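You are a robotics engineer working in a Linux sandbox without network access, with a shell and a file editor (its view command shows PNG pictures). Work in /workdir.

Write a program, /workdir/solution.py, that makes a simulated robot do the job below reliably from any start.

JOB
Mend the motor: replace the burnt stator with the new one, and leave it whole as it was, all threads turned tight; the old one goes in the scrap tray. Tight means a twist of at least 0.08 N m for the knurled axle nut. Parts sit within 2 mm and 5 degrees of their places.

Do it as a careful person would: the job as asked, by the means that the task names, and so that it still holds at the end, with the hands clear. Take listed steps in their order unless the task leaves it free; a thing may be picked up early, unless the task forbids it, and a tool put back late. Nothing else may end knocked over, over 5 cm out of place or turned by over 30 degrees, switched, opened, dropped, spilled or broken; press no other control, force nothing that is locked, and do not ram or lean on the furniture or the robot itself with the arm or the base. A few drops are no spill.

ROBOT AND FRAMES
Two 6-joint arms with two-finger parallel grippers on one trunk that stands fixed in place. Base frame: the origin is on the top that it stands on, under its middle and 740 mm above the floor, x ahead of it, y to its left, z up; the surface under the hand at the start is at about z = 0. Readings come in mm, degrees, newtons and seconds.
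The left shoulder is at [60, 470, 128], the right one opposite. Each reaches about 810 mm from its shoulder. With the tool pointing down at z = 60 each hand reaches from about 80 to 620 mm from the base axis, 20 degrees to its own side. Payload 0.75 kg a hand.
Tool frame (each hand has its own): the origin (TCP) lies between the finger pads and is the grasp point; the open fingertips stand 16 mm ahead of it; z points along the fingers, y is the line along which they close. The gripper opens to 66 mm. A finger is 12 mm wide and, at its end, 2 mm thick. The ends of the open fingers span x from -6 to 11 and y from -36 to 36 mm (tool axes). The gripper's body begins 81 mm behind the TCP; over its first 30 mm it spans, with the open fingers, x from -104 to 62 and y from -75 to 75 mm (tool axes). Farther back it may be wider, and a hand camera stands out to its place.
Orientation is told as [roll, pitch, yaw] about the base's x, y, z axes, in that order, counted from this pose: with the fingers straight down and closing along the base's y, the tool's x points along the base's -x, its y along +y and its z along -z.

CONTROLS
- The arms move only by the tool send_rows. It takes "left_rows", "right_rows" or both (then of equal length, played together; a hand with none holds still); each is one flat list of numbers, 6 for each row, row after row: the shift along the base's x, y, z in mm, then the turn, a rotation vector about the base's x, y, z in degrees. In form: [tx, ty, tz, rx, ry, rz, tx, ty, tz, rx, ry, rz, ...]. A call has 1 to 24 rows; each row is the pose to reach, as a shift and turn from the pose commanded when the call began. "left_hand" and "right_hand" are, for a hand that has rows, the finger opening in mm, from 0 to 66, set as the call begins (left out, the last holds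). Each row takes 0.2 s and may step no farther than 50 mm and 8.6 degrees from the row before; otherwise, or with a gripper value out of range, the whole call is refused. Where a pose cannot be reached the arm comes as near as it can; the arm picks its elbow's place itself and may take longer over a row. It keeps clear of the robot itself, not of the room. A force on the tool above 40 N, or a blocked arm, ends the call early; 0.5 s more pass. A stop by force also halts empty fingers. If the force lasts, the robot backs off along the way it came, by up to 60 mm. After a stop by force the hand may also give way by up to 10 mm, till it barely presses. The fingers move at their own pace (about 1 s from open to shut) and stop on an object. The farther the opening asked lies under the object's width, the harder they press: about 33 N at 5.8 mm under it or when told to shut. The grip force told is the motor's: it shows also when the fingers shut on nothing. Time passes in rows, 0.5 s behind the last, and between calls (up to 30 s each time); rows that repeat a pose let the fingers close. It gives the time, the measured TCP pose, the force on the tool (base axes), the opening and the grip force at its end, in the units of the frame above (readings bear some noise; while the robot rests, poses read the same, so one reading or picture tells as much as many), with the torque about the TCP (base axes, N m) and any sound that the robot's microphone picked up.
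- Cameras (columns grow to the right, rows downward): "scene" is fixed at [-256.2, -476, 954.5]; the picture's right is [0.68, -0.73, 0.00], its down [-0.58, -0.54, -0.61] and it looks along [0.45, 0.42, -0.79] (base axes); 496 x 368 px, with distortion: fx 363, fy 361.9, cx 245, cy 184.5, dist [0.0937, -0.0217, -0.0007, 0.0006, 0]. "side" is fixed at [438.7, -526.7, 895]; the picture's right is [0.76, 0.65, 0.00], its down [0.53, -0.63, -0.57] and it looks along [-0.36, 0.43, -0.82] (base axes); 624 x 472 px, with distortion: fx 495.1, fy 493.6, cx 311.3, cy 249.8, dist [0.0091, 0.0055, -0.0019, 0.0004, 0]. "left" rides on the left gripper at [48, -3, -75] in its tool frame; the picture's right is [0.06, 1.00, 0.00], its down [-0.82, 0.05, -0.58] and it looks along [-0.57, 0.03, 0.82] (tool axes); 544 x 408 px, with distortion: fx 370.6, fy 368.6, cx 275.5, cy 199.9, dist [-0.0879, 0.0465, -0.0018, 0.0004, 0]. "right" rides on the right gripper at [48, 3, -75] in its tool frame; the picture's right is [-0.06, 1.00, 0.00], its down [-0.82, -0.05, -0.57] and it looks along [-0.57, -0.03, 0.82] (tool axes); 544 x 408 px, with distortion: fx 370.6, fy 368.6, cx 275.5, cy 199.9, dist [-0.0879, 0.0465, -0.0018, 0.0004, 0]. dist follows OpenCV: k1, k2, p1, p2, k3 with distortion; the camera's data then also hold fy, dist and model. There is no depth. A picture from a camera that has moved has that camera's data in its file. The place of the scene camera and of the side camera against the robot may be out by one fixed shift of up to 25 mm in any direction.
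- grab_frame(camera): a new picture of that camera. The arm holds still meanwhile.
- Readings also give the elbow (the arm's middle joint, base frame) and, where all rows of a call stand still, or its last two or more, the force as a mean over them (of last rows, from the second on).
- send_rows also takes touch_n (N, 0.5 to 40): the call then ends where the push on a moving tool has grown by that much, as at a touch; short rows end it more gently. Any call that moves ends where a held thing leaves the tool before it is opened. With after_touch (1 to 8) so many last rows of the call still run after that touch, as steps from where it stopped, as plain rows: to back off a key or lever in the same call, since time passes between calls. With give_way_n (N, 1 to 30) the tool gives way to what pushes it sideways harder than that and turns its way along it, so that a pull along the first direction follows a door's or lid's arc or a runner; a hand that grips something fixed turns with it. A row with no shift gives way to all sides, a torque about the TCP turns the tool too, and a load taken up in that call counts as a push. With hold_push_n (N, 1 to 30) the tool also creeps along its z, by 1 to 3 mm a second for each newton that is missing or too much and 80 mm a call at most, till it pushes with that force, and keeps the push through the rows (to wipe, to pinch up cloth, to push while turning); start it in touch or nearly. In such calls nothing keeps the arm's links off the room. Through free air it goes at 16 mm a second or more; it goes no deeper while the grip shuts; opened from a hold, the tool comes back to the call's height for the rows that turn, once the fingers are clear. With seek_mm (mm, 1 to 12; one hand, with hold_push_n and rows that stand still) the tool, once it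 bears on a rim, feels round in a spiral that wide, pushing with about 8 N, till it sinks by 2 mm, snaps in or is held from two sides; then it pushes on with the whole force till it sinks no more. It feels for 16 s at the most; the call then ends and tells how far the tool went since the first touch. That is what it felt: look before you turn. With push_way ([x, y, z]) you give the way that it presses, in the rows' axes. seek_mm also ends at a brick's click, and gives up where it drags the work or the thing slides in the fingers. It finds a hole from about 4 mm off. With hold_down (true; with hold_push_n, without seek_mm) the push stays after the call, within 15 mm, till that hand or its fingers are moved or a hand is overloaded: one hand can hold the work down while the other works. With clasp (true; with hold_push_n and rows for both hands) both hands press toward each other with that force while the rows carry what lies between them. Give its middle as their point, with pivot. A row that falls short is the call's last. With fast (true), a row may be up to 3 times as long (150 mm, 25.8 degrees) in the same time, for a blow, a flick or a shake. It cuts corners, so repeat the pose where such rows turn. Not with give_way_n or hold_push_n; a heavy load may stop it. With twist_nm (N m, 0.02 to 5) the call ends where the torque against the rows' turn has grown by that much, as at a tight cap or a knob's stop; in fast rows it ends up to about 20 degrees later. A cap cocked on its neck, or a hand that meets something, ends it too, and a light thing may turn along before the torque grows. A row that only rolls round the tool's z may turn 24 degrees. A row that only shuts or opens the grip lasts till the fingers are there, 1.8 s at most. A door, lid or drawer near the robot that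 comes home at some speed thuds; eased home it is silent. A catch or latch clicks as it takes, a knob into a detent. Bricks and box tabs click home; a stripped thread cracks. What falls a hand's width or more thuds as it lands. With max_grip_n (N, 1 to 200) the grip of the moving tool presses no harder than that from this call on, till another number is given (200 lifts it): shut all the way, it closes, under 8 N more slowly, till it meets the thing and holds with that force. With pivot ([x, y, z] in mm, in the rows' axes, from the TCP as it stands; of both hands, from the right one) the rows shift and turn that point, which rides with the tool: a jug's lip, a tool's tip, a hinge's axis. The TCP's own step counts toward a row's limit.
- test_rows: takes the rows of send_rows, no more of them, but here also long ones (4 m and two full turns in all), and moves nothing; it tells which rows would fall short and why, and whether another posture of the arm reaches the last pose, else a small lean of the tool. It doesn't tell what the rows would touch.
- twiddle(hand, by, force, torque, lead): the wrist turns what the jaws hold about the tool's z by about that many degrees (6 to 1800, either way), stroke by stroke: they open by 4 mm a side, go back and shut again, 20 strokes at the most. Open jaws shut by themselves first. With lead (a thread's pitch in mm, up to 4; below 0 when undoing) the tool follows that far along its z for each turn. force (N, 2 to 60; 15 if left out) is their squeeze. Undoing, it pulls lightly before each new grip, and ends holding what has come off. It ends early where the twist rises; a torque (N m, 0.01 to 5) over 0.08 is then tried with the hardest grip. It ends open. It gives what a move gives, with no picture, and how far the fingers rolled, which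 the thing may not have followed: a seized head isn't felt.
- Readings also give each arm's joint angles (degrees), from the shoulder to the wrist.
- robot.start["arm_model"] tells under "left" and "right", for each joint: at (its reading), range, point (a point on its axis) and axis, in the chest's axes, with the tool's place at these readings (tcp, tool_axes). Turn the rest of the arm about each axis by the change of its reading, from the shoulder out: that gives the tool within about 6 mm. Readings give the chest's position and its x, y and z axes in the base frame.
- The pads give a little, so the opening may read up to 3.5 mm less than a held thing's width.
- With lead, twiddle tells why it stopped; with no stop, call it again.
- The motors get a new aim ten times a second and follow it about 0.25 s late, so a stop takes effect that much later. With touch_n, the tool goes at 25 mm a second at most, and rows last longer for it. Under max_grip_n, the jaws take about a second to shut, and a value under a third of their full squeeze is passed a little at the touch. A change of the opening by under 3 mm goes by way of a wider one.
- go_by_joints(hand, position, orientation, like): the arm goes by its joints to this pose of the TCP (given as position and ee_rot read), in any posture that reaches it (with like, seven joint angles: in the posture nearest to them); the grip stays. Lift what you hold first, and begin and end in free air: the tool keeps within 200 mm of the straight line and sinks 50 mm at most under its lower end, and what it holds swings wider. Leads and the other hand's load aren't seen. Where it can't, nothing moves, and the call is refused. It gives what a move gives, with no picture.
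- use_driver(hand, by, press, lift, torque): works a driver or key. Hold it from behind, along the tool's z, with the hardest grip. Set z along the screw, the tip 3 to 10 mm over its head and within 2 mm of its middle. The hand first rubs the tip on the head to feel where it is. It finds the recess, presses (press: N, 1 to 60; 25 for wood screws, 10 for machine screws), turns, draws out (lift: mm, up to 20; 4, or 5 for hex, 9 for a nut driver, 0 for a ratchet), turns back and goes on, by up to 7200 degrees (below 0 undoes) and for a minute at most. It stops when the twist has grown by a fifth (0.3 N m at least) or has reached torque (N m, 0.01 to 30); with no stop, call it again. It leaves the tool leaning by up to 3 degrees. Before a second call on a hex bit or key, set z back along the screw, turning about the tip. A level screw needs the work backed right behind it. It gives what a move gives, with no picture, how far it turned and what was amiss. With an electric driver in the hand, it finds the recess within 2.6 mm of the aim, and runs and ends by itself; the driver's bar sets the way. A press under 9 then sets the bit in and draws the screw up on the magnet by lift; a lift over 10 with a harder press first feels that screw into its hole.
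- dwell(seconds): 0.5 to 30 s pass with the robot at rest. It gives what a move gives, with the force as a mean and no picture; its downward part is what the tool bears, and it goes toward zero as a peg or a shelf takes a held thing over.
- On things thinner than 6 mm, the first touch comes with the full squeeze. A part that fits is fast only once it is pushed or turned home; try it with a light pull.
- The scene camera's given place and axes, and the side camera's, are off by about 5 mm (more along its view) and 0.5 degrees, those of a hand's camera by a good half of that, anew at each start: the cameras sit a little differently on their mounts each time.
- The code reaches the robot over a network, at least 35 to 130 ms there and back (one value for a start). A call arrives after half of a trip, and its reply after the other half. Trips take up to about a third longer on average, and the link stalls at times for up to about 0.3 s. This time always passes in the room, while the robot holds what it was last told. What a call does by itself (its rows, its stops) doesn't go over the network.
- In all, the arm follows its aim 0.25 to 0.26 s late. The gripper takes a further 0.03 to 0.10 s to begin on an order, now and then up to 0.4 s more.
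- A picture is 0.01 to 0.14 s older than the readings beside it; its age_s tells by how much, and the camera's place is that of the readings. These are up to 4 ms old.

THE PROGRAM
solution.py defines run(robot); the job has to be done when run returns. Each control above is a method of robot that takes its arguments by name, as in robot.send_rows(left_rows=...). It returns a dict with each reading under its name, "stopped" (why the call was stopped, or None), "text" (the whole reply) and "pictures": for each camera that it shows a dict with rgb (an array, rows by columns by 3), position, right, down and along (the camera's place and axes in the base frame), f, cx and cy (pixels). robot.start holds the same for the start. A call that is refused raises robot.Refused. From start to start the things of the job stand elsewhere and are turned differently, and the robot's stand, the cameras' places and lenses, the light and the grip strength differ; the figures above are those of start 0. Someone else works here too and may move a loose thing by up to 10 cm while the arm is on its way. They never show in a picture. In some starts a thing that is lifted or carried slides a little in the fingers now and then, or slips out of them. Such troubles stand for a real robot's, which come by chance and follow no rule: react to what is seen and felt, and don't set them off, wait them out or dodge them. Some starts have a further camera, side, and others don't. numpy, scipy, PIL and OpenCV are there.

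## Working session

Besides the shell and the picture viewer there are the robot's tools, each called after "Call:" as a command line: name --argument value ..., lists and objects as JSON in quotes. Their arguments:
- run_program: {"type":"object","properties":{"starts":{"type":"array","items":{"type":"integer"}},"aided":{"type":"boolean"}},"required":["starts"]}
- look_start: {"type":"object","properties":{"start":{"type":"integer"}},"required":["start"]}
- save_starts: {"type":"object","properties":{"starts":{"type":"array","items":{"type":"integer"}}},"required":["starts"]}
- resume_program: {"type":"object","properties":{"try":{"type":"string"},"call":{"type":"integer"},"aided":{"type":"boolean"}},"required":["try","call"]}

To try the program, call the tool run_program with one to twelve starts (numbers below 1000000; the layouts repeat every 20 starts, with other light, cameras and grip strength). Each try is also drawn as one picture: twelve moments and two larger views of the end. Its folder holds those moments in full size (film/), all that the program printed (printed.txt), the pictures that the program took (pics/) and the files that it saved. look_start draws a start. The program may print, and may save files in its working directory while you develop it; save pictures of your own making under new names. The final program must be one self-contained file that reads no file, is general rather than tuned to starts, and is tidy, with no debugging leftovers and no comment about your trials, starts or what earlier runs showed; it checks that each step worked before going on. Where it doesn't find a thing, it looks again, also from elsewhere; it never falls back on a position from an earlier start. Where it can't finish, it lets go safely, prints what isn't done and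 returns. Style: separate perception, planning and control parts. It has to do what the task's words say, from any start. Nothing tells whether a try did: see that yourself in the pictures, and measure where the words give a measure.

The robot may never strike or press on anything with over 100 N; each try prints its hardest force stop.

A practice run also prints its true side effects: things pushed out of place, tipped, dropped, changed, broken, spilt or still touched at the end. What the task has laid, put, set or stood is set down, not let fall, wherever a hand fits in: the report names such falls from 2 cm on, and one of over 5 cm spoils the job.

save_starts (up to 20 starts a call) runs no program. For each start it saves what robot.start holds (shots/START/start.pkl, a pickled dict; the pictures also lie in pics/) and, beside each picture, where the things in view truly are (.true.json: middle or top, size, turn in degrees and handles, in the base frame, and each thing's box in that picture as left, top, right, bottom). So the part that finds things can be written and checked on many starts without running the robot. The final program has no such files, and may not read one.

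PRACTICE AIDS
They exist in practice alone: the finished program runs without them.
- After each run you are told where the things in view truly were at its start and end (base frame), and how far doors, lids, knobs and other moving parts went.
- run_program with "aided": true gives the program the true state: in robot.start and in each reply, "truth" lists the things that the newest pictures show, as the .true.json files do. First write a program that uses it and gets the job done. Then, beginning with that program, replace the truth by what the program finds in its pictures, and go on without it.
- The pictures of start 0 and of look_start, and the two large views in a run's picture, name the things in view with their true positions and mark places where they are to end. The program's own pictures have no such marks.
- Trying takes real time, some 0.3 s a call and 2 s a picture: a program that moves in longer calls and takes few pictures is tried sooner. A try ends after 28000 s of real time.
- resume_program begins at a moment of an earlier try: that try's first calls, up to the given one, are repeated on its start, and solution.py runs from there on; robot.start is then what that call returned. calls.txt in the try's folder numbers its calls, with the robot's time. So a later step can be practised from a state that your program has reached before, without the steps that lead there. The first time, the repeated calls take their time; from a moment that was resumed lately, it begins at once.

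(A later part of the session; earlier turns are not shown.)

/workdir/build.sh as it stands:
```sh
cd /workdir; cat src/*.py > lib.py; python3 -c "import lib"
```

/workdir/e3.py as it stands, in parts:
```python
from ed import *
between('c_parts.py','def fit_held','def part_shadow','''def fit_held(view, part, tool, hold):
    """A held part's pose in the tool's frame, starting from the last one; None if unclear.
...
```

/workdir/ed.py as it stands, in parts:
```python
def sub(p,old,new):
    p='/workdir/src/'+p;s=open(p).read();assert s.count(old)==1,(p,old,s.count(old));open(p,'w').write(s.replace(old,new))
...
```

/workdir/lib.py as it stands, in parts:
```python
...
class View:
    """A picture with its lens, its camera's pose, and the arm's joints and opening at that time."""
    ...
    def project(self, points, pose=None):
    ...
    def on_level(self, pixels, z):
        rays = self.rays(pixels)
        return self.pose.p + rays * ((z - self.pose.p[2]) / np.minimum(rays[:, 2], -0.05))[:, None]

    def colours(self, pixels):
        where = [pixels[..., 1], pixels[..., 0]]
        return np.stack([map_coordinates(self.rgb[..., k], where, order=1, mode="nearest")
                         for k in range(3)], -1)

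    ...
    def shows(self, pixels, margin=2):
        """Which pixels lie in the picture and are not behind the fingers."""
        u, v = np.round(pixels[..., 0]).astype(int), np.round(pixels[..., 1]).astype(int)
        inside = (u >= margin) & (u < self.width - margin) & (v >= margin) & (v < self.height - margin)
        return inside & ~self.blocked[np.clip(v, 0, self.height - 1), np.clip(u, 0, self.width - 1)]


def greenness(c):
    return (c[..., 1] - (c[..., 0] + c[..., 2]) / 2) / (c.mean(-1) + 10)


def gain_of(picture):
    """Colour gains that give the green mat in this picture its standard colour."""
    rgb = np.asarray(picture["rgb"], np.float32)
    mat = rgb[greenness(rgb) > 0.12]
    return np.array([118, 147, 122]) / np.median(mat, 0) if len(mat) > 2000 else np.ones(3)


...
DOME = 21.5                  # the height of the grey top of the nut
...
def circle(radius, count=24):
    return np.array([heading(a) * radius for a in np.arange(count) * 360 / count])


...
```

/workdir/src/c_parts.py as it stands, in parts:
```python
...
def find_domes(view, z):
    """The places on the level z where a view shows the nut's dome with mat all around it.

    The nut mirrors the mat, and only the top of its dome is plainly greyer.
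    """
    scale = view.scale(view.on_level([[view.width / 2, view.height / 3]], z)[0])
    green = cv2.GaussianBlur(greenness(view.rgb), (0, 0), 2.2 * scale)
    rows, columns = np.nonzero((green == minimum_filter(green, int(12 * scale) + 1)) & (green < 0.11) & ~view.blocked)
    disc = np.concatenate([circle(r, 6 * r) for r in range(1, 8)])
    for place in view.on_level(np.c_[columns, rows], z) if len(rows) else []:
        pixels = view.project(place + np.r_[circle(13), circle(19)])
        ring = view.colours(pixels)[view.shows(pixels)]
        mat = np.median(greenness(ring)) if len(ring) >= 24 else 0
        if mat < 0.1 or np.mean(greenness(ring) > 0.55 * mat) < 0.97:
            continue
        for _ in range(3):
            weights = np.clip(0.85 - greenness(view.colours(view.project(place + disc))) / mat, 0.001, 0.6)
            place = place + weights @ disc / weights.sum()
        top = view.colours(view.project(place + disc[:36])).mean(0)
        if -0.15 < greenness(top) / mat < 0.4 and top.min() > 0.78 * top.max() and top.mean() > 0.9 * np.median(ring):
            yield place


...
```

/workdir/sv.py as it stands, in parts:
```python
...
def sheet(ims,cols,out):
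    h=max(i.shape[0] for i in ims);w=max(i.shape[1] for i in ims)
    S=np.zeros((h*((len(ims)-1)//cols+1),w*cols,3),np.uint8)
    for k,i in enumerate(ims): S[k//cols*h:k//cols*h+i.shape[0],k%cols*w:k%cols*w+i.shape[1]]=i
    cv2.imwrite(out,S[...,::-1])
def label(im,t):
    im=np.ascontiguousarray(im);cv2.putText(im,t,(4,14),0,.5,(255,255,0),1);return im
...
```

Call:
run_program --starts '[71,72,73,74,75,77,78,79,80,81,82,83]'

```text
start 71: the program ran to its end; ended at 668 s after 561 calls; force stops 0; side effects: none; picture: runs/027_start71/film.png
truly, at the start (base frame, mm): new stator middle [195.0, -160.0, 10.0], turned -29.0 degrees; purple motor bell middle [108.0, -20.0, 80.0], turned -90.0 degrees; long white propeller middle [108.0, -20.0, 98.0], turned -90.0 degrees; red thrust bearing middle [108.0, -20.0, 107.0], turned -90.0 degrees; knurled axle nut middle [108.0, -20.0, 124.0], turned -90.0 degrees; scrap tray top [73.0, -202.0, 4.0], turned 26.0 degrees; duct tape middle [483.0, 410.0, 24.0], turned -60.0 degrees; scrap tray middle [73.0, -202.0, 12.0], turned 26.0 degrees; leaflet middle [416.0, -23.0, 133.0], turned -82.0 degrees
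truly, at the end (base frame, mm): new stator middle [108.0, -20.0, 76.0], turned -14.0 degrees; purple motor bell middle [108.0, -20.0, 80.0], turned -165.0 degrees; long white propeller middle [108.0, -20.0, 98.0], turned -90.0 degrees; red thrust bearing middle [108.0, -20.0, 107.0], turned -114.0 degrees; knurled axle nut middle [108.0, -20.0, 124.0], turned -14.0 degrees; burnt stator middle [72.0, -202.0, 14.0], turned -94.0 degrees; scrap tray top [73.0, -202.0, 4.0], turned 26.0 degrees; scrap tray middle [73.0, -202.0, 12.0], turned 26.0 degrees; leaflet middle [416.0, -23.0, 133.0], turned -82.0 degrees; duct tape middle [483.0, 410.0, 24.0], turned -60.0 degrees
twist on the axle nut: 0.15 N m

start 72: the program ran to its end; ended at 687 s after 566 calls; force stops 0; side effects: none; picture: runs/027_start72/film.png
truly, at the start (base frame, mm): new stator middle [87.0, -179.0, 10.0], turned 132.0 degrees; purple motor bell middle [158.0, 30.0, 80.0], turned -90.0 degrees; long white propeller middle [158.0, 30.0, 98.0], turned -90.0 degrees; knurled axle nut middle [158.0, 30.0, 124.0], turned -90.0 degrees; scrap tray top [223.0, -194.0, 4.0], turned 72.0 degrees; duct tape middle [533.0, 460.0, 24.0], turned -60.0 degrees; ruler middle [563.0, -380.0, 2.0], turned -84.0 degrees; scrap tray middle [223.0, -194.0, 12.0], turned 72.0 degrees; leaflet middle [408.0, 115.0, 133.0], turned -92.0 degrees
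truly, at the end (base frame, mm): new stator middle [158.0, 30.0, 76.0], turned 102.0 degrees; purple motor bell middle [158.0, 30.0, 80.0], turned -90.0 degrees; long white propeller middle [158.0, 30.0, 98.0], turned -90.0 degrees; red thrust bearing middle [158.0, 30.0, 107.0], turned -90.0 degrees; knurled axle nut middle [158.0, 30.0, 124.0], turned -167.0 degrees; burnt stator middle [224.0, -191.0, 14.0], turned -45.0 degrees; scrap tray top [223.0, -193.0, 4.0], turned 72.0 degrees; scrap tray middle [223.0, -193.0, 12.0], turned 72.0 degrees; duct tape middle [533.0, 460.0, 24.0], turned -60.0 degrees; leaflet middle [408.0, 115.0, 133.0], turned -92.0 degrees
twist on the axle nut: 0.19 N m

start 73: the program ran to its end; ended at 767 s after 592 calls; force stops 0; side effects: none; picture: runs/027_start73/film.png
truly, at the start (base frame, mm): new stator middle [113.0, -200.0, 10.0], turned -174.0 degrees; purple motor bell middle [158.0, 30.0, 80.0], turned -90.0 degrees; long white propeller middle [158.0, 30.0, 98.0], turned -90.0 degrees; red thrust bearing middle [158.0, 30.0, 107.0], turned -90.0 degrees; knurled axle nut middle [158.0, 30.0, 124.0], turned -90.0 degrees; scrap tray top [225.0, -221.0, 4.0], turned 174.0 degrees; scrap tray middle [225.0, -221.0, 12.0], turned 174.0 degrees; duct tape middle [533.0, 460.0, 24.0], turned -60.0 degrees
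truly, at the end (base frame, mm): new stator middle [158.0, 30.0, 76.0], turned -174.0 degrees; purple motor bell middle [158.0, 30.0, 80.0], turned -90.0 degrees; long white propeller middle [158.0, 30.0, 98.0], turned -90.0 degrees; red thrust bearing middle [158.0, 30.0, 107.0], turned -91.0 degrees; knurled axle nut middle [158.0, 30.0, 124.0], turned -30.0 degrees; scrap tray top [226.0, -219.0, 4.0], turned 174.0 degrees; scrap tray middle [226.0, -219.0, 12.0], turned 174.0 degrees; leaflet middle [445.0, 67.0, 133.0], turned -85.0 degrees; duct tape middle [533.0, 460.0, 24.0], turned -60.0 degrees
twist on the axle nut: -0.00 N m
twist on the axle nut: 0.14 N m

start 74: the program ran to its end; ended at 580 s after 494 calls; force stops 0; side effects: none; picture: runs/027_start74/film.png
truly, at the start (base frame, mm): new stator middle [197.0, -117.0, 10.0], turned -111.0 degrees; purple motor bell middle [158.0, 30.0, 80.0], turned -90.0 degrees; long white propeller middle [158.0, 30.0, 98.0], turned -90.0 degrees; red thrust bearing middle [158.0, 30.0, 107.0], turned -90.0 degrees; knurled axle nut middle [158.0, 30.0, 124.0], turned -90.0 degrees; scrap tray top [140.0, -248.0, 4.0], turned -94.0 degrees; duct tape middle [533.0, 460.0, 24.0], turned -60.0 degrees; ruler middle [563.0, -380.0, 2.0], turned -84.0 degrees; scrap tray middle [140.0, -248.0, 12.0], turned -94.0 degrees
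truly, at the end (base frame, mm): new stator middle [158.0, 30.0, 76.0], turned -110.0 degrees; purple motor bell middle [158.0, 30.0, 80.0], turned -16.0 degrees; long white propeller middle [158.0, 30.0, 98.0], turned -97.0 degrees; red thrust bearing middle [158.0, 30.0, 107.0], turned -98.0 degrees; knurled axle nut middle [318.0, -305.0, 12.0], turned -13.0 degrees; burnt stator middle [140.0, -250.0, 14.0], turned -46.0 degrees; scrap tray top [139.0, -249.0, 4.0], turned -94.0 degrees; duct tape middle [533.0, 460.0, 24.0], turned -60.0 degrees; scrap tray middle [139.0, -249.0, 12.0], turned -94.0 degrees; ruler middle [563.0, -380.0, 2.0], turned -84.0 degrees
stopped: the axle nut was not made out
not done: tighten the axle nut

start 75: the program ran to its end; ended at 734 s after 591 calls; force stops 0; side effects: none; picture: runs/027_start75/film.png
truly, at the start (base frame, mm): new stator middle [112.0, -179.0, 10.0], turned -162.0 degrees; purple motor bell middle [158.0, 30.0, 80.0], turned -90.0 degrees; long white propeller middle [158.0, 30.0, 98.0], turned -90.0 degrees; knurled axle nut middle [158.0, 30.0, 124.0], turned -90.0 degrees; scrap tray top [237.0, -193.0, 4.0], turned -34.0 degrees; duct tape middle [533.0, 460.0, 24.0], turned -60.0 degrees; scrap tray middle [237.0, -193.0, 12.0], turned -34.0 degrees; ruler middle [563.0, -380.0, 2.0], turned -84.0 degrees; leaflet middle [391.0, 122.0, 133.0], turned -105.0 degrees
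truly, at the end (base frame, mm): new stator middle [158.0, 30.0, 76.0], turned -177.0 degrees; purple motor bell middle [158.0, 30.0, 80.0], turned -90.0 degrees; long white propeller middle [158.0, 30.0, 98.0], turned -90.0 degrees; red thrust bearing middle [158.0, 30.0, 107.0], turned -90.0 degrees; knurled axle nut middle [158.0, 30.0, 124.0], turned -50.0 degrees; burnt stator middle [237.0, -193.0, 14.0], turned -105.0 degrees; scrap tray top [237.0, -193.0, 4.0], turned -34.0 degrees; duct tape middle [533.0, 460.0, 24.0], turned -60.0 degrees; scrap tray middle [237.0, -193.0, 12.0], turned -34.0 degrees; leaflet middle [391.0, 122.0, 133.0], turned -105.0 degrees
twist on the axle nut: 0.21 N m

start 77: the program ran to its end; ended at 711 s after 590 calls; force stops 0; side effects: none; picture: runs/027_start77/film.png
truly, at the start (base frame, mm): new stator middle [190.0, -70.0, 10.0], turned 149.0 degrees; purple motor bell middle [108.0, 30.0, 80.0], turned -90.0 degrees; long white propeller middle [108.0, 30.0, 98.0], turned -90.0 degrees; red thrust bearing middle [108.0, 30.0, 107.0], turned -90.0 degrees; knurled axle nut middle [108.0, 30.0, 124.0], turned -90.0 degrees; burnt stator middle [108.0, 30.0, 76.0], turned -90.0 degrees; scrap tray top [136.0, -252.0, 4.0], turned -144.0 degrees; duct tape middle [483.0, 460.0, 24.0], turned -60.0 degrees; ruler middle [513.0, -380.0, 2.0], turned -84.0 degrees
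truly, at the end (base frame, mm): new stator middle [108.0, 30.0, 76.0], turned -136.0 degrees; purple motor bell middle [108.0, 30.0, 80.0], turned -90.0 degrees; long white propeller middle [108.0, 30.0, 98.0], turned -90.0 degrees; red thrust bearing middle [108.0, 30.0, 107.0], turned -117.0 degrees; knurled axle nut middle [108.0, 30.0, 124.0], turned -40.0 degrees; burnt stator middle [135.0, -250.0, 14.0], turned -93.0 degrees; scrap tray top [136.0, -252.0, 4.0], turned -144.0 degrees; scrap tray middle [136.0, -252.0, 12.0], turned -144.0 degrees; leaflet middle [400.0, 52.0, 133.0], turned -84.0 degrees; duct tape middle [483.0, 460.0, 24.0], turned -60.0 degrees
twist on the axle nut: 0.01 N m
twist on the axle nut: 0.19 N m

start 78: the program ran to its end; ended at 728 s after 581 calls; force stops 1, the hardest at 42 N; side effects: none; picture: runs/027_start78/film.png
truly, at the start (base frame, mm): new stator middle [0.0, -155.0, 10.0], turned 130.0 degrees; purple motor bell middle [158.0, 30.0, 80.0], turned -90.0 degrees; long white propeller middle [158.0, 30.0, 98.0], turned -90.0 degrees; red thrust bearing middle [158.0, 30.0, 107.0], turned -90.0 degrees; knurled axle nut middle [158.0, 30.0, 124.0], turned -90.0 degrees; scrap tray top [149.0, -175.0, 4.0], turned 103.0 degrees; duct tape middle [533.0, 460.0, 24.0], turned -60.0 degrees; scrap tray middle [149.0, -175.0, 12.0], turned 103.0 degrees; ruler middle [563.0, -380.0, 2.0], turned -84.0 degrees
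truly, at the end (base frame, mm): new stator middle [158.0, 30.0, 76.0], turned -140.0 degrees; purple motor bell middle [158.0, 30.0, 80.0], turned -90.0 degrees; long white propeller middle [158.0, 30.0, 98.0], turned -90.0 degrees; red thrust bearing middle [158.0, 30.0, 107.0], turned -150.0 degrees; knurled axle nut middle [158.0, 30.0, 124.0], turned -15.0 degrees; burnt stator middle [148.0, -173.0, 14.0], turned -135.0 degrees; scrap tray top [149.0, -174.0, 4.0], turned 103.0 degrees; scrap tray middle [149.0, -174.0, 12.0], turned 103.0 degrees; leaflet middle [368.0, 66.0, 133.0], turned -95.0 degrees; duct tape middle [533.0, 460.0, 24.0], turned -60.0 degrees
the burnt stator is not in the fingers; looking for it
twist on the axle nut: 0.14 N m

start 79: the program ran to its end; ended at 797 s after 609 calls; force stops 0; side effects: none; picture: runs/027_start79/film.png
truly, at the start (base frame, mm): new stator middle [106.0, -262.0, 10.0], turned -6.0 degrees; purple motor bell middle [158.0, -20.0, 80.0], turned -90.0 degrees; long white propeller middle [158.0, -20.0, 98.0], turned -90.0 degrees; knurled axle nut middle [158.0, -20.0, 124.0], turned -90.0 degrees; scrap tray top [201.0, -313.0, 4.0], turned -74.0 degrees; scrap tray middle [201.0, -313.0, 12.0], turned -74.0 degrees; duct tape middle [533.0, 410.0, 24.0], turned -60.0 degrees; leaflet middle [341.0, 3.0, 133.0], turned -78.0 degrees; ruler middle [563.0, -430.0, 2.0], turned -84.0 degrees
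truly, at the end (base frame, mm): new stator middle [158.0, -20.0, 76.0], turned -36.0 degrees; purple motor bell middle [158.0, -20.0, 80.0], turned -91.0 degrees; long white propeller middle [158.0, -20.0, 98.0], turned 90.0 degrees; red thrust bearing middle [158.0, -20.0, 107.0], turned -91.0 degrees; knurled axle nut middle [158.0, -20.0, 124.0], turned -13.0 degrees; burnt stator middle [201.0, -316.0, 14.0], turned -121.0 degrees; scrap tray top [201.0, -313.0, 4.0], turned -74.0 degrees; leaflet middle [341.0, 3.0, 133.0], turned -78.0 degrees; scrap tray middle [201.0, -313.0, 12.0], turned -74.0 degrees; duct tape middle [533.0, 410.0, 24.0], turned -60.0 degrees
twist on the axle nut: 0.03 N m
twist on the axle nut: 0.02 N m
twist on the axle nut: 0.02 N m
twist on the axle nut: 0.16 N m

start 80: the program ran to its end; ended at 714 s after 560 calls; force stops 0; side effects: none; picture: runs/027_start80/film.png
truly, at the start (base frame, mm): new stator middle [68.0, -278.0, 10.0], turned 81.0 degrees; purple motor bell middle [108.0, -20.0, 80.0], turned -90.0 degrees; long white propeller middle [108.0, -20.0, 98.0], turned -90.0 degrees; knurled axle nut middle [108.0, -20.0, 124.0], turned -90.0 degrees; scrap tray top [199.0, -360.0, 4.0], turned -73.0 degrees; scrap tray middle [199.0, -360.0, 12.0], turned -73.0 degrees; duct tape middle [483.0, 410.0, 24.0], turned -60.0 degrees; ruler middle [513.0, -430.0, 2.0], turned -84.0 degrees; leaflet middle [403.0, -42.0, 133.0], turned -93.0 degrees
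truly, at the end (base frame, mm): new stator middle [108.0, -20.0, 76.0], turned 81.0 degrees; purple motor bell middle [108.0, -20.0, 80.0], turned -90.0 degrees; long white propeller middle [108.0, -20.0, 98.0], turned -90.0 degrees; red thrust bearing middle [108.0, -20.0, 107.0], turned -90.0 degrees; knurled axle nut middle [108.0, -20.0, 124.0], turned -14.0 degrees; burnt stator middle [201.0, -358.0, 14.0], turned -150.0 degrees; scrap tray top [199.0, -360.0, 4.0], turned -73.0 degrees; leaflet middle [403.0, -42.0, 133.0], turned -93.0 degrees; duct tape middle [483.0, 410.0, 24.0], turned -60.0 degrees; scrap tray middle [199.0, -360.0, 12.0], turned -73.0 degrees
twist on the axle nut: 0.16 N m

start 81: the program ran to its end; ended at 694 s after 580 calls; force stops 0; side effects: none; picture: runs/027_start81/film.png
truly, at the start (base frame, mm): new stator middle [75.0, -188.0, 10.0], turned 140.0 degrees; purple motor bell middle [108.0, -20.0, 80.0], turned -90.0 degrees; long white propeller middle [108.0, -20.0, 98.0], turned -90.0 degrees; red thrust bearing middle [108.0, -20.0, 107.0], turned -90.0 degrees; knurled axle nut middle [108.0, -20.0, 124.0], turned -90.0 degrees; scrap tray top [169.0, -174.0, 4.0], turned 94.0 degrees; duct tape middle [483.0, 410.0, 24.0], turned -60.0 degrees; scrap tray middle [169.0, -174.0, 12.0], turned 94.0 degrees; ruler middle [513.0, -430.0, 2.0], turned -84.0 degrees; leaflet middle [408.0, -33.0, 133.0], turned -96.0 degrees
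truly, at the end (base frame, mm): new stator middle [108.0, -20.0, 76.0], turned 140.0 degrees; purple motor bell middle [108.0, -20.0, 80.0], turned -75.0 degrees; long white propeller middle [108.0, -20.0, 98.0], turned -110.0 degrees; red thrust bearing middle [108.0, -20.0, 107.0], turned -90.0 degrees; knurled axle nut middle [108.0, -20.0, 124.0], turned -32.0 degrees; burnt stator middle [171.0, -175.0, 14.0], turned -135.0 degrees; scrap tray top [169.0, -174.0, 4.0], turned 94.0 degrees; scrap tray middle [169.0, -174.0, 12.0], turned 94.0 degrees; leaflet middle [408.0, -33.0, 133.0], turned -96.0 degrees; duct tape middle [483.0, 410.0, 24.0], turned -60.0 degrees
twist on the axle nut: 0.01 N m
twist on the axle nut: 0.12 N m

start 82: the program ran to its end; ended at 697 s after 582 calls; force stops 0; side effects: none; picture: runs/027_start82/film.png
truly, at the start (base frame, mm): new stator middle [201.0, -100.0, 10.0], turned -170.0 degrees; purple motor bell middle [108.0, 30.0, 80.0], turned -90.0 degrees; long white propeller middle [108.0, 30.0, 98.0], turned -90.0 degrees; red thrust bearing middle [108.0, 30.0, 107.0], turned -90.0 degrees; knurled axle nut middle [108.0, 30.0, 124.0], turned -90.0 degrees; scrap tray top [65.0, -165.0, 4.0], turned -121.0 degrees; duct tape middle [483.0, 460.0, 24.0], turned -60.0 degrees; ruler middle [513.0, -380.0, 2.0], turned -84.0 degrees
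truly, at the end (base frame, mm): new stator middle [108.0, 30.0, 76.0], turned -138.0 degrees; purple motor bell middle [108.0, 30.0, 80.0], turned -90.0 degrees; long white propeller middle [108.0, 30.0, 98.0], turned -90.0 degrees; red thrust bearing middle [108.0, 30.0, 107.0], turned -90.0 degrees; knurled axle nut middle [108.0, 30.0, 124.0], turned -16.0 degrees; scrap tray top [65.0, -165.0, 4.0], turned -121.0 degrees; scrap tray middle [65.0, -165.0, 12.0], turned -121.0 degrees; leaflet middle [384.0, 96.0, 133.0], turned -80.0 degrees; duct tape middle [483.0, 460.0, 24.0], turned -60.0 degrees
the new stator is not in the fingers; looking for it
twist on the axle nut: 0.14 N m

start 83: the program ran to its end; ended at 725 s after 580 calls; force stops 0; side effects: none; picture: runs/027_start83/film.png
truly, at the start (base frame, mm): new stator middle [138.0, -145.0, 10.0], turned 45.0 degrees; purple motor bell middle [158.0, 30.0, 80.0], turned -90.0 degrees; long white propeller middle [158.0, 30.0, 98.0], turned -90.0 degrees; red thrust bearing middle [158.0, 30.0, 107.0], turned -90.0 degrees; knurled axle nut middle [158.0, 30.0, 124.0], turned -90.0 degrees; scrap tray top [247.0, -308.0, 4.0], turned -56.0 degrees; duct tape middle [533.0, 460.0, 24.0], turned -60.0 degrees; scrap tray middle [247.0, -308.0, 12.0], turned -56.0 degrees; ruler middle [563.0, -380.0, 2.0], turned -84.0 degrees
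truly, at the end (base frame, mm): new stator middle [158.0, 30.0, 76.0], turned 0.0 degrees; purple motor bell middle [158.0, 30.0, 80.0], turned -90.0 degrees; long white propeller middle [158.0, 30.0, 98.0], turned -91.0 degrees; red thrust bearing middle [158.0, 30.0, 107.0], turned -74.0 degrees; knurled axle nut middle [158.0, 30.0, 124.0], turned -31.0 degrees; burnt stator middle [247.0, -312.0, 14.0], turned -105.0 degrees; scrap tray top [247.0, -308.0, 4.0], turned -56.0 degrees; duct tape middle [533.0, 460.0, 24.0], turned -60.0 degrees; leaflet middle [390.0, 65.0, 133.0], turned -97.0 degrees; scrap tray middle [247.0, -308.0, 12.0], turned -56.0 degrees
twist on the axle nut: 0.01 N m
twist on the axle nut: 0.15 N m
```

```bash
cd /workdir && cp solution.py bak/solution_027.py && ls runs/027_start74 && ls runs/027_start74/pics | tail -30 | tr '\n' ' ' && cat runs/027_start74/printed.txt && tail -30 runs/027_start74/calls.txt | cut -c1-200; cat sv.py; cat calls.py
```

```text
calls.txt
film
film.png
pics
printed.txt
solution.py
496_right.json 496_right.png 501_right.json 501_right.png 505_right.json 505_right.png 507_right.json 507_right.png 509_right.json 509_right.png 514_right.json 514_right.png 517_right.json 517_right.png 519_right.json 519_right.png 522_right.json 522_right.png 525_right.json 525_right.png 527_right.json 527_right.png 531_right.json 531_right.png 534_right.json 534_right.png 536_right.json 536_right.png 539_right.json 539_right.png stopped: the axle nut was not made out
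not done: tighten the axle nut
465 545.1 s send_rows
466 546.4 s send_rows
467 547.3 s send_rows
468 547.3 s grab_frame
469 549.1 s send_rows
470 550.8 s send_rows
471 550.9 s grab_frame
472 552.5 s send_rows
473 552.6 s grab_frame
474 554.4 s send_rows
475 557.1 s send_rows
476 557.1 s grab_frame
477 558.9 s send_rows
478 560.6 s send_rows
479 560.7 s grab_frame
480 562.4 s send_rows
481 562.4 s grab_frame
482 564.3 s send_rows
483 566.9 s send_rows
484 566.9 s grab_frame
485 568.6 s send_rows
486 570.4 s send_rows
487 570.4 s grab_frame
488 572.1 s send_rows
489 572.2 s grab_frame
490 574.0 s send_rows
491 576.6 s send_rows
492 576.6 s grab_frame
493 578.1 s send_rows
494 579.7 s send_rows
import sys,pickle,cv2,numpy as np,re
sys.path.insert(0,'/workdir')
import lib
def sheet(ims,cols,out):
    h=max(i.shape[0] for i in ims);w=max(i.shape[1] for i in ims)
    S=np.zeros((h*((len(ims)-1)//cols+1),w*cols,3),np.uint8)
    for k,i in enumerate(ims): S[k//cols*h:k//cols*h+i.shape[0],k%cols*w:k%cols*w+i.shape[1]]=i
    cv2.imwrite(out,S[...,::-1])
def label(im,t):
    im=np.ascontiguousarray(im);cv2.putText(im,t,(4,14),0,.5,(255,255,0),1);return im
if __name__=='__main__':
    run,pat,cols,sc=sys.argv[1:5];sc=float(sc)
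    crop=[int(x) for x in sys.argv[5].split(',')] if len(sys.argv)>5 else None
    L=pickle.load(open('runs/'+run+'/log.pkl','rb'));ims=[]
    for k,l in enumerate(L):
        if re.search(pat,'%d:%s'%(k,l['tag'])):
            im=l['view'].rgb.astype(np.uint8)
            if crop: im=im[crop[1]:crop[3],crop[0]:crop[2]]
            ims.append(label(cv2.resize(im,None,fx=sc,fy=sc,interpolation=cv2.INTER_CUBIC if sc>1 else cv2.INTER_AREA),'%d %s'%(k,l['tag'])))
    sheet(ims,int(cols),'v/a.png')
import sys,pickle,numpy as np,glob
from lib import *
np.set_printoptions(linewidth=200,suppress=True,precision=1,floatmode='fixed')
run=glob.glob('runs/'+sys.argv[1]+'*')[0];a,b=int(sys.argv[2]),int(sys.argv[3]);pat=sys.argv[4] if len(sys.argv)>4 else ''
import re
for c in pickle.load(open(run+'/calls.pkl','rb')):
    if a<=c['n']<=b and re.search(pat,c['where']):
        r=c['reply']
        if c['tip'] is None: print(c['n'],c['where'],c['name']);continue
        print(c['n'],'%.0f'%r['time_s'],'/'.join(c['where'].split('/')[-2:]),c['held'],c['tip']-c['stand'],'y%.0f'%r['right_ee_rot'][2],'w',r['right_grip_width'],'g',r['right_grip_force'],'F',np.array(r['right_force']).round().astype(int),'T',r['right_torque'][2],r.get('stopped') or '')
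```

View /workdir/runs/027_start74/film.png

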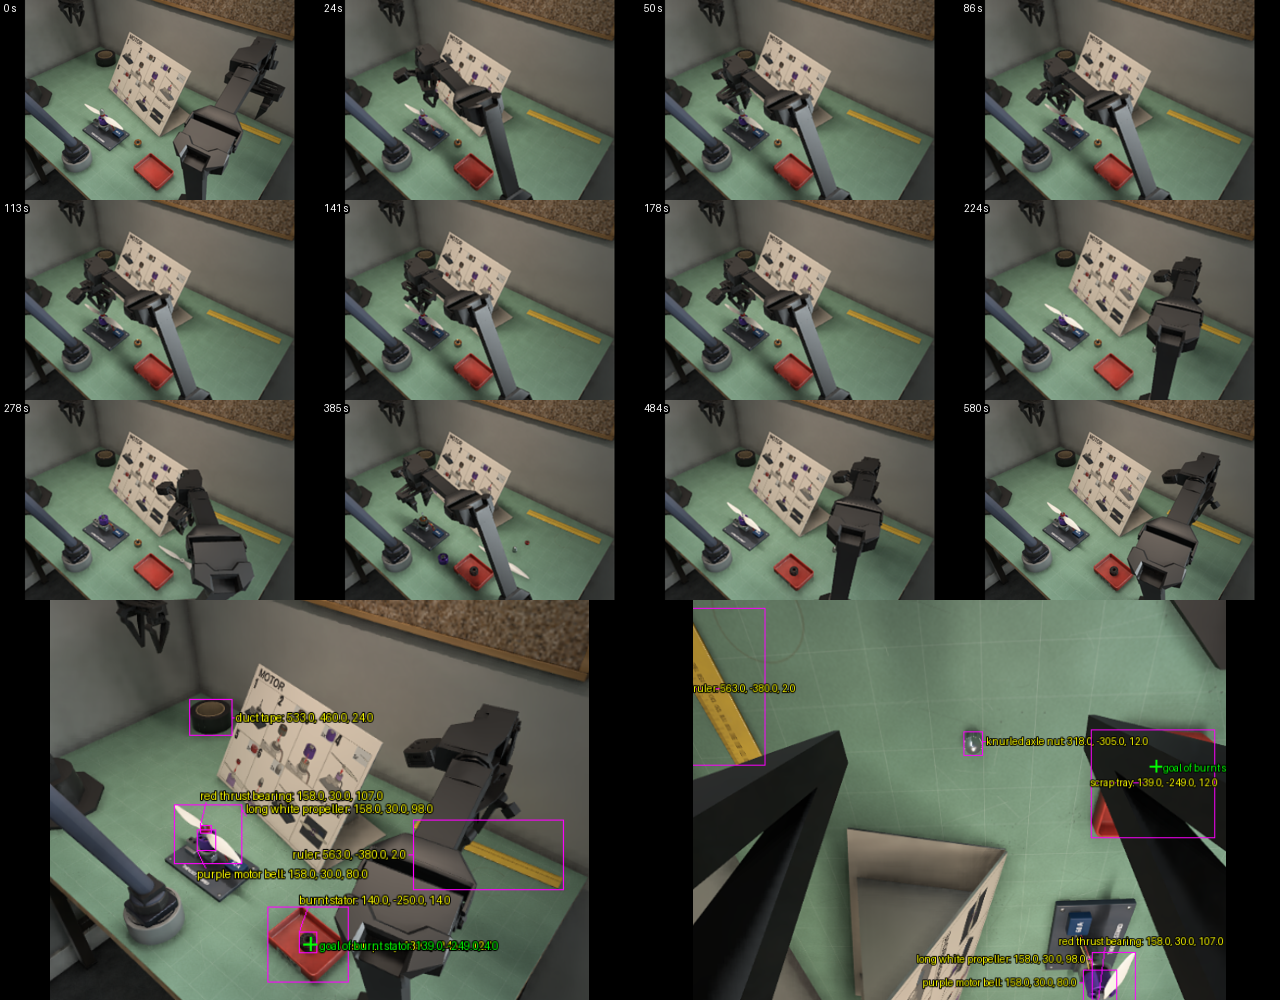

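```bash
cd /workdir && cat > pv.py <<'EOF'
import sys,glob,cv2,numpy as np,os
from sv import sheet,label
run=glob.glob('runs/'+sys.argv[1]+'*')[0];a,b=int(sys.argv[2]),int(sys.argv[3]);cols=int(sys.argv[4]);sc=float(sys.argv[5])
crop=[int(x) for x in sys.argv[6].split(',')] if len(sys.argv)>6 else None
fs=sorted(glob.glob(run+'/pics/*_right.png'),key=lambda f:int(os.path.basename(f).split('_')[0]))
ims=[]
for f in fs:
    n=int(os.path.basename(f).split('_')[0])
    if a<=n<=b:
        im=cv2.imread(f)[...,::-1]
        if crop: im=im[crop[1]:crop[3],crop[0]:crop[2]]
        ims.append(label(cv2.resize(im,None,fx=sc,fy=sc,interpolation=cv2.INTER_CUBIC if sc>1 else cv2.INTER_AREA),str(n)))
sheet(ims,cols,'v/a.png')
EOF
python3 pv.py 027_start74 496 527 3 0.8; cat runs/027_start74/pics/505_right.json | head -c 900; cat wrap.py
```

```text
{"position": [310.5, -373.9, 257.3], "right": [-0.9967, 0.0787, -0.0224], "down": [0.0486, 0.7892, 0.6122], "along": [0.0658, 0.6091, -0.7904], "f": 370.6, "cx": 275.5, "cy": 199.9, "fy": 368.6, "dist": [-0.0879, 0.0465, -0.0018, 0.0004, 0], "model": "radial", "age_s": 0.029}"""dev wrapper: logs calls, pictures and truth"""
import sys; sys.path.insert(0,'/workdir')
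import re,pickle,numpy as np,lib,traceback,time,copy
from lib import *
np.set_printoptions(linewidth=200,suppress=True,precision=1)
KEY={'new':STATOR,'purple':BELL,'long':PROPELLER,'red':BEARING,'knurl':NUT,'burnt':BURNT}
class Rec:
    def __init__(s,robot):
        s.robot=robot;s.start=robot.start;s.Refused=robot.Refused;s.log=[];s.job=None;s.n=0;s.t=robot.start['time_s'];s.truth=None;s.views=[];s.axle=None;s.out=open('steps.txt','w',buffering=1)
    def stack(s):
        return '/'.join(f.name for f in traceback.extract_stack() if f.filename.endswith('lib.py') and f.name not in('run','carry_out','play','remove','install','__init__','persist','fasten'))
    def __getattr__(s,name):
        def f(**k):
            r=getattr(s.robot,name)(**k);s.n+=1;s.t=r.get('time_s',s.t)
            if r.get('truth') is not None and name=='grab_frame': s.truth=r['truth']
            extra=r['text'].split('1.0]]')[-1].strip().replace('\n',' | ') if name!='grab_frame' else ''
            j=s.job;held=j.held.name[:6] if j and j.held else ''
            extra=re.sub(r'stops so far: \d+, the hardest at \d+ N','',extra).strip(' |')
            if r.get('stopped') or (extra and name!='grab_frame' and 'truth' not in extra[:12]):
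                m='  ! %d %.0f %s %s %s'%(s.n,s.t,s.stack(),held,extra[:110]);print(m);s.out.write(m+'\n')
            s.log.append(dict(n=s.n,name=name,where=s.stack(),held=held,reply={a:b for a,b in r.items() if a not in('pictures','truth')},args=k,
               tip=(j.calibration.tool(j.arm.chain.inverse(Pose(r['right_position'],tool_axes(*r['right_ee_rot'])),np.array(r['right_joint angles'])[Chain.JOINTS])).apply(TIP) if j and name=='send_rows' else None),stand=j.stand.p if j else None))
            return r
        return f
def tp(rec,part):
    for t in rec.truth or []:
        if 'centre' in t and KEY.get(t['name'].split()[0].replace('knurled','knurl')) is part: return t
def hook(rec):
    oi=Job.__init__
    def init(s,r): oi(s,r);rec.job=s
    Job.__init__=init
    ol=Arm.look
    def look(s):
        v=ol(s);j=rec.job
        rec.views.append(dict(n=rec.n,tag='%d %s'%(rec.n,rec.stack()),view=v,truth=rec.truth,held=j.held and j.held.name,hold0=j.hold,job=j))
        return v
    Arm.look=look
    oc=Cell.look
    def clook(s,landmark=None):
        v=oc(s,landmark);L=rec.views[-1];L.update(hold=s.hold if s.held else None,tool=s.arm.tool,stand=s.stand,state=s.calibration.state.copy(),eye=s.calibration.eye(),loose={k.name:p for k,p in s.loose.items()})
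        for t in rec.truth or []:
            if t['name'][:5] in('purpl','knurl','burnt') and 'centre' in t and t['centre'][2]>60 and rec.axle is None: rec.axle=np.array(t['centre'])*[1,1,0]
        if s.held and tp(rec,s.held) and rec.axle is not None:
            t=tp(rec,s.held);P=s.arm.tool@s.hold;L['err']=P.apply(UP*s.held.height/2)-(s.stand.p-rec.axle)-t['centre'];L['tilt']=(P.lean,t['tilt'])
        return v
    Cell.look=clook
    for cls,name in((Cell,'survey'),(Cell,'search'),(Handler,'recover'),(Handler,'take_off'),(Handler,'pick_up'),(Handler,'park'),(Handler,'scrap'),(Handler,'put_on'),(Job,'unscrew'),(Job,'screw_on'),(Arm,'lower')):
        def mk(f,name):
            def g(s,*a,**k):
                r=f(s,*a,**k);j=rec.job
                msg='%s %s n%d t%.0f'%(name,a[0].name if a and isinstance(a[0],Part) else '',rec.n,rec.t)
                if name=='lower': msg='   lower rest %.1f off %s F %s'%(r,s.tool.step_to(a[0])[:2],s.force)
                elif j.held: L=rec.views[-1];msg+=' hold %s lean %.1f err %s tilt %s w %.1f'%(j.hold.p,j.hold.lean,L.get('err'),np.array(L.get('tilt',0)),j.arm.opening)
                rec.out.write(msg+'\n')
                if name!='lower': rec.states[rec.n]=snapshot(j)
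                return r
            return g
        setattr(cls,name,mk(getattr(cls,name),name))
    rec.states={}
def snapshot(j):
    a=j.arm;keep=a.robot,j.robot;a.robot=j.robot=None
    class P(pickle.Pickler):
        def persistent_id(s,o): return o.name if isinstance(o,Part) else None
    import io;b=io.BytesIO();P(b).dump(j);a.robot,j.robot=keep;return b.getvalue()
def restore(b):
    import io
    class U(pickle.Unpickler):
        def persistent_load(s,n): return {p.name:p for p in KEY.values()}[n]
    return U(io.BytesIO(b)).load()
def main(robot,body=None):
    rec=Rec(robot);hook(rec);t0=time.process_time()
    try:
        (body or lib.run)(rec)
        rec.job.arm.look()
        for t in rec.truth or []:
            if t['name'].startswith('knurl'): print('nut',[x for x in rec.views[0]['truth'] if x['name'].startswith('knurl')][:1] and {k:v for k,v in t.items() if k in('centre','yaw','turn','tilt')})
    finally:
        for L in rec.views:
            L.pop('job',None);L['view'].rgb=np.clip(L['view'].rgb,0,255).astype(np.uint8)
        pickle.dump(rec.views,open('log.pkl','wb'));pickle.dump(rec.log,open('calls.pkl','wb'));pickle.dump(rec.states,open('states.pkl','wb'))
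        print('END n%d t%.0f pics %d cpu %.0f'%(rec.n,rec.t,len(rec.views),time.process_time()-t0))
def resume(rec,run,n):
    j=restore(pickle.load(open('/workdir/runs/%s/states.pkl'%run,'rb'))[n]);j.robot=j.arm.robot=rec;rec.job=j;rec.n=n;return j
```

View /workdir/v/a.png

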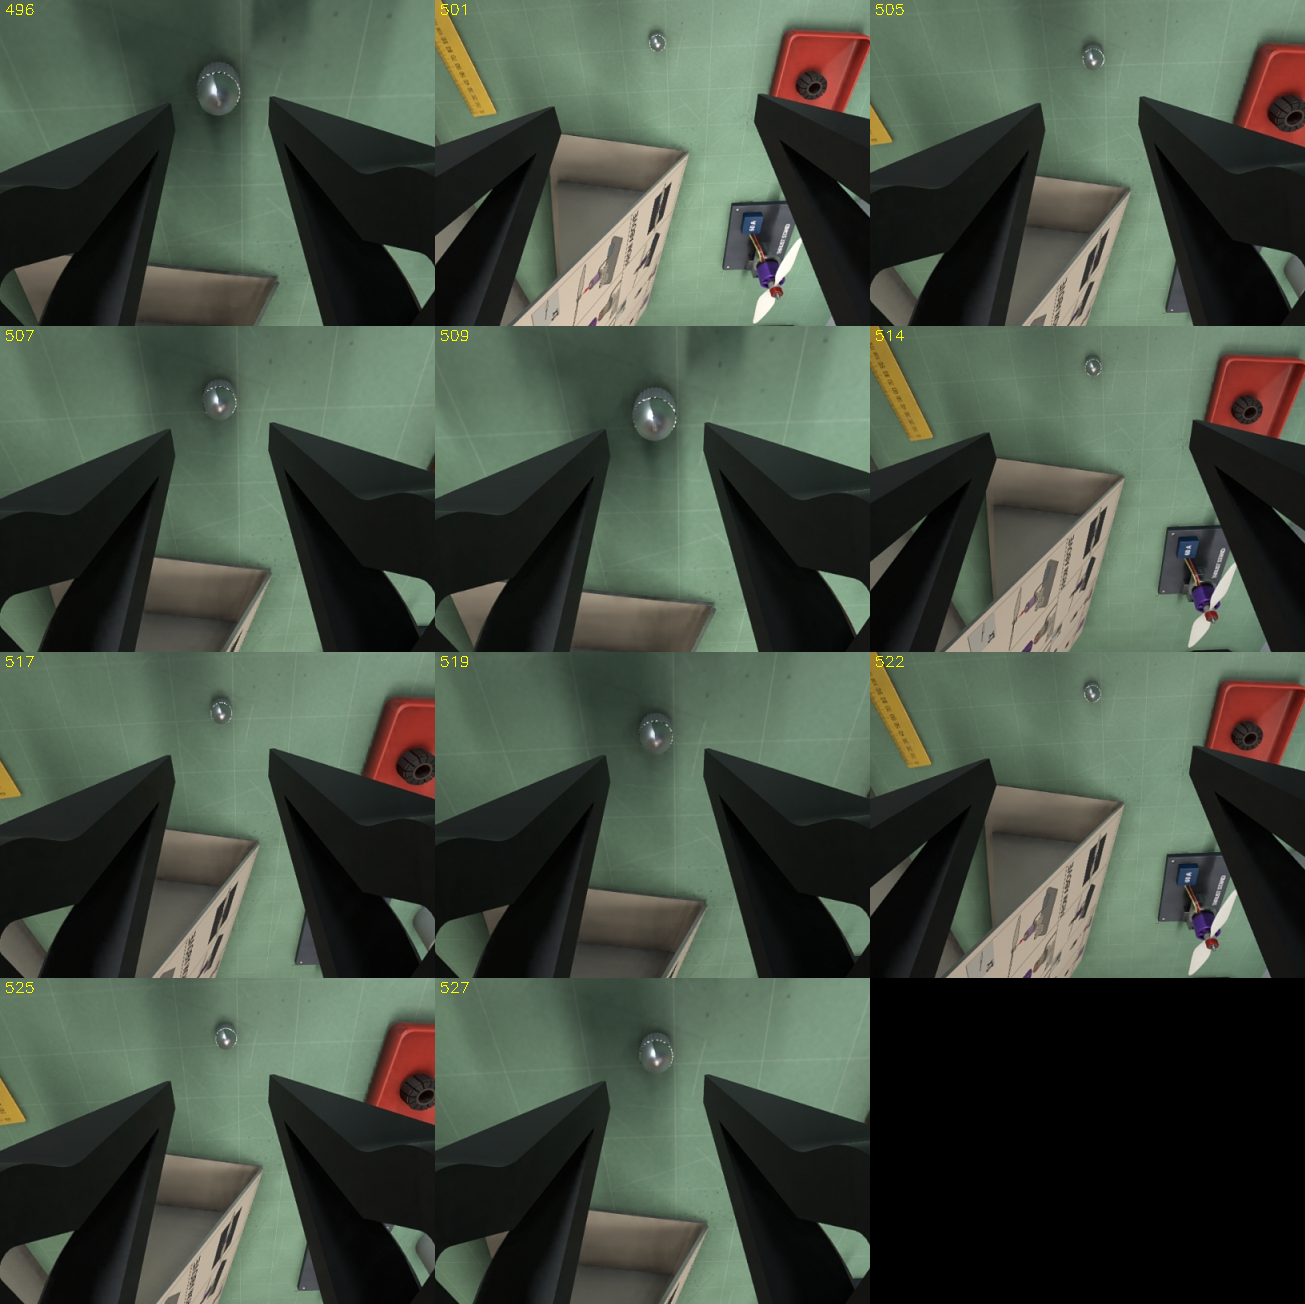

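```bash
cd /workdir && cat > t32.py <<'EOF'
import json,cv2,numpy as np
from lib import *
np.set_printoptions(linewidth=200,suppress=True,precision=2)
def load(run,n):
    d=json.load(open('runs/%s/pics/%03d_right.json'%(run,n)));d['rgb']=cv2.imread('runs/%s/pics/%03d_right.png'%(run,n))[...,::-1];return d
if __name__=='__main__':
  g=gain_of(load('027_start74',501));print(g)
  for n in (496,505,507,509,519,527):
    view=View(load('027_start74',n),g);z=DOME
    scale = view.scale(view.on_level([[view.width / 2, view.height / 3]], z)[0])
    green = cv2.GaussianBlur(greenness(view.rgb), (0, 0), 2.2 * scale)
    rows, columns = np.nonzero((green == minimum_filter(green, int(12 * scale) + 1)) & (green < 0.11) & ~view.blocked)
    disc = np.concatenate([circle(r, 6 * r) for r in range(1, 8)])
    for place,r,c in zip(view.on_level(np.c_[columns, rows], z),rows,columns):
        if abs(c-275)>30 or r>150: continue
        pixels = view.project(place + np.r_[circle(13), circle(19)])
        ring = view.colours(pixels)[view.shows(pixels)]
        mat = np.median(greenness(ring))
        a=np.mean(greenness(ring) > 0.55 * mat)
        for _ in range(3):
            weights = np.clip(0.85 - greenness(view.colours(view.project(place + disc))) / mat, 0.001, 0.6)
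            place = place + weights @ disc / weights.sum()
        top = view.colours(view.project(place + disc[:36])).mean(0)
        print(n,(c,r),'mat %.2f ring %.2f'%(mat,a),'top',top,'g/mat %.2f'%(greenness(top)/mat),'min/max %.2f'%(top.min()/top.max()),'bright %.2f'%(top.mean()/np.median(ring)))
EOF
python3 t32.py; cat nutset.py; ls -la nutset.pkl neg.pkl; tail -30 t31.py
```

```text
[0.95 0.97 0.99]
496 (np.int64(272), np.int64(123)) mat 0.19 ring 0.92 top [90.3  95.22 97.97] g/mat 0.05 min/max 0.92 bright 1.54
505 (np.int64(279), np.int64(77)) mat 0.18 ring 0.96 top [142.15 148.46 149.7 ] g/mat 0.09 min/max 0.95 bright 1.42
507 (np.int64(274), np.int64(100)) mat 0.19 ring 0.94 top [117.16 120.99 122.92] g/mat 0.04 min/max 0.95 bright 1.59
509 (np.int64(274), np.int64(122)) mat 0.19 ring 0.92 top [103.81 108.06 110.91] g/mat 0.03 min/max 0.94 bright 1.51
519 (np.int64(276), np.int64(111)) mat 0.19 ring 0.92 top [104.43 107.69 109.42] g/mat 0.03 min/max 0.95 bright 1.51
527 (np.int64(277), np.int64(102)) mat 0.19 ring 0.94 top [122.27 125.41 126.98] g/mat 0.03 min/max 0.96 bright 1.62
from fs import *
out=[]
for run,L in logs('02[345]*'):
    ax=axle(L)
    st=[l['stand'] for l in L if 'stand' in l]
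    if ax is None or not st: continue
    for k,l in enumerate(L):
        t=truth(l,NUT);v=l['view']
        if not t or t['centre'][2]>16 or t['tilt']>5 or l['held']=='axle nut': continue
        s=l.get('stand',st[-1]);p=np.array(t['centre'])*[1,1,0]+(s.p-ax)
        px=v.project(p+UP*12)
        ring=v.project(p+[heading(a)*9+UP*z for a in range(0,360,45) for z in (0,20)])
        v.rgb=v.rgb.astype(np.uint8)
        out.append(dict(run=run[5:],k=k,tag=l['tag'],view=v,p=p,vis=v.shows(ring).mean(),held=l['held'],scale=v.scale(p+UP*12)))
pickle.dump(out,open('nutset.pkl','wb'));print(len(out),sum(o['vis']==1 for o in out))
-rw-r--r-- 1 agent agent    432158 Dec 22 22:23 neg.pkl
-rw-r--r-- 1 agent agent 766815608 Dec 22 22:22 nutset.pkl
from fs import *
np.set_printoptions(linewidth=200,suppress=True,precision=1)
P={p.name:p for p in W.KEY.values()};st=collections.defaultdict(list)
for run,L in logs('02[456]*'):
    for k,l in enumerate(L):
        if not l['held'] or 'tool' not in l: continue
        part=P[l['held']];v=l['view'];v.pose=l['tool']@l['eye'];v.blocked=finger_shadow(v,l['tool'],v.opening);v=v.seen_from(l['tool'])
        h=l['hold0'];a=fit_part(v,part,h,[1.5,.3,1.2,.3,3,1],3);b=fit_part(v,part,h,[5,.3,5,.3,12,1],9)
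        first=L[k-1]['held']!=l['held']
        st[part.name].append((a[1],b[1],first))
        d=h.step_to(l['hold'])
        if (not first and (np.abs(d[:3]).max()>2 or abs(d[4])>3.5)) or (a[1]<max(part.sure,.4) and b[1]>max(part.sure,.4)) or np.abs(d[:3]).max()>4.5:
            print(run[5:],k,l['tag'][-24:],part.name[:6],'first' if first else '','%.2f %.2f'%(a[1],b[1]),'took',d[[0,2,4]],'wide',h.step_to(b[0])[[0,2,4]],'err',l.get('err'),np.array(l.get('tilt',0)))
for n,x in st.items(): x=np.array(x);print(n,len(x),np.percentile(x[:,0],[0,5,25,50,90]).round(2)*100)
```

```bash
cd /workdir && cat > e.py <<'EOF'
from ed import *
sub('c_parts.py','''        pixels = view.project(place + np.r_[circle(13), circle(19)])
        ring = view.colours(pixels)[view.shows(pixels)]
''','''        pixels = view.project(place + np.r_[circle(13), circle(19), circle(25)])
        beside = np.linalg.norm((view.on_level(pixels, z - DOME) - place)[:, :2], axis=1) > 13
        ring = view.colours(pixels)[view.shows(pixels) & beside]
''')
sub('c_parts.py','len(ring) >= 24 else 0','len(ring) >= 30 else 0')
sub('c_parts.py','np.mean(greenness(ring) > 0.55 * mat) < 0.97','np.mean(greenness(ring) > 0.55 * mat) < 0.95')
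EOF
python3 e.py && sh build.sh && cat > t33.py <<'EOF'
import pickle,numpy as np,sys,importlib.util,lib
sp=importlib.util.spec_from_file_location('old','bak/lib_05.py');old=importlib.util.module_from_spec(sp);sp.loader.exec_module(old)
from multiprocessing import Pool
S=pickle.load(open('nutset.pkl','rb'))
def f(i):
    o=S[i];v=o['view'];v.rgb=v.rgb.astype(np.float32);r=[]
    for m in (old,lib):
        d=[np.linalg.norm((x-o['p'])[:2]) for x in m.find_domes(v,21.5)]
        r+=[sum(x<9 for x in d)>0,sum(x>=9 for x in d)]
    v.rgb=None
    return [o['vis']==1]+r
R=np.array(Pool(4).map(f,range(len(S))))
print(len(R),R[:,0].sum(),'old hit',R[R[:,0]==1,1].sum(),'fp',R[:,2].sum(),'new hit',R[R[:,0]==1,3].sum(),'fp',R[:,4].sum())
print([(S[i]['run'],S[i]['k'],S[i]['held']) for i in np.flatnonzero(R[:,4]>0)][:30])
print([(S[i]['run'],S[i]['k'],S[i]['tag'][-14:]) for i in np.flatnonzero((R[:,0]==1)&(R[:,3]==0))][:60])
EOF
nproc; time python3 t33.py; cat fs.py; cat ed.py
```

```text
2
863 174 old hit 162 fp 19 new hit 163 fp 26
[('023_start31', 47, None), ('024_start41', 31, 'bell'), ('024_start41', 41, None), ('024_start41', 46, None), ('024_start41', 51, None), ('024_start41', 52, None), ('024_start41', 56, None), ('024_start41', 57, None), ('024_start41', 58, None), ('024_start45', 37, 'burnt stator'), ('025_start44', 31, 'bell'), ('025_start44', 46, None), ('025_start46', 39, None), ('025_start47', 29, None), ('025_start47', 36, None), ('025_start47', 45, None), ('025_start47', 53, None), ('025_start47', 57, None), ('025_start48', 31, 'bell'), ('025_start48', 54, None), ('025_start53', 31, 'bell'), ('025_start53', 35, None), ('025_start54', 28, 'propeller'), ('025_start54', 29, None), ('025_start54', 41, None), ('025_start54', 48, None)]
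[('024_start41', 31, '253 park/look'), ('024_start41', 41, 'h/search/sweep'), ('024_start41', 46, 'h/search/sweep'), ('024_start41', 51, 'h/search/sweep'), ('024_start41', 52, 'h/search/sweep'), ('024_start41', 56, 'h/search/sweep'), ('024_start41', 57, 'h/search/sweep'), ('024_start42', 38, '/set_down/look'), ('025_start54', 28, '/set_down/look'), ('025_start54', 29, 'sist/park/look'), ('025_start54', 48, '/approach/look')]
"""fit scores over logged views, started from the truth"""
import pickle,numpy as np,cv2,glob,sys,collections
from lib import *
import wrap as W
def logs(pat):
    for run in sorted(glob.glob('runs/'+pat)):
        try: L=pickle.load(open(run+'/log.pkl','rb'))
        except Exception: continue
        for l in L: l['view'].rgb=l['view'].rgb.astype(np.float32)
        yield run,L
def truth(l,part):
    for t in l['truth'] or []:
        if 'centre' in t and W.KEY.get(t['name'].split()[0].replace('knurled','knurl')) is part: return t
def axle(L):
    for l in L:
        t=truth(l,BELL)
        if t: return np.array(t['centre'])*[1,1,0]
from sv import sheet,label
def zoom(v,part,pose,size=300,text='',draw=True):
    c=v.project(pose.apply(UP*part.height/2));r=v.scale(pose.p)*(part.radius+9);k=size/(2*r)
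    M=np.array([[k,0,size/2-k*c[0]],[0,k,size/2-k*c[1]]])
    im=cv2.warpAffine(np.clip(v.rgb*1.3,0,255).astype(np.uint8),M,(size,size),flags=cv2.INTER_CUBIC)
    if draw:
        points,normals,tinted=part.edges(v,pose);pix=v.project(pose.apply(points))
        found,edges=find_edges(v,pix,normals,2,part.judge(tinted),gap=2)
        good=found&(np.abs(((pix-edges)*normals).sum(1))<1)
        for u,g in zip(pix,good): cv2.circle(im,tuple(np.round(u*k+M[:,2]).astype(int)),1,(0,255,255) if g else (255,0,255),-1)
    return label(im,text)
def sub(p,old,new):
    p='/workdir/src/'+p;s=open(p).read();assert s.count(old)==1,(p,old,s.count(old));open(p,'w').write(s.replace(old,new))
def between(p,a,b,new):
    p='/workdir/src/'+p;s=open(p).read();assert s.count(a)==1,(a,s.count(a));i=s.index(a);j=s.index(b,i+1) if b else len(s);open(p,'w').write(s[:i]+new+s[j:])
real	0m48.361s
user	1m10.877s
sys	0m3.326s
```

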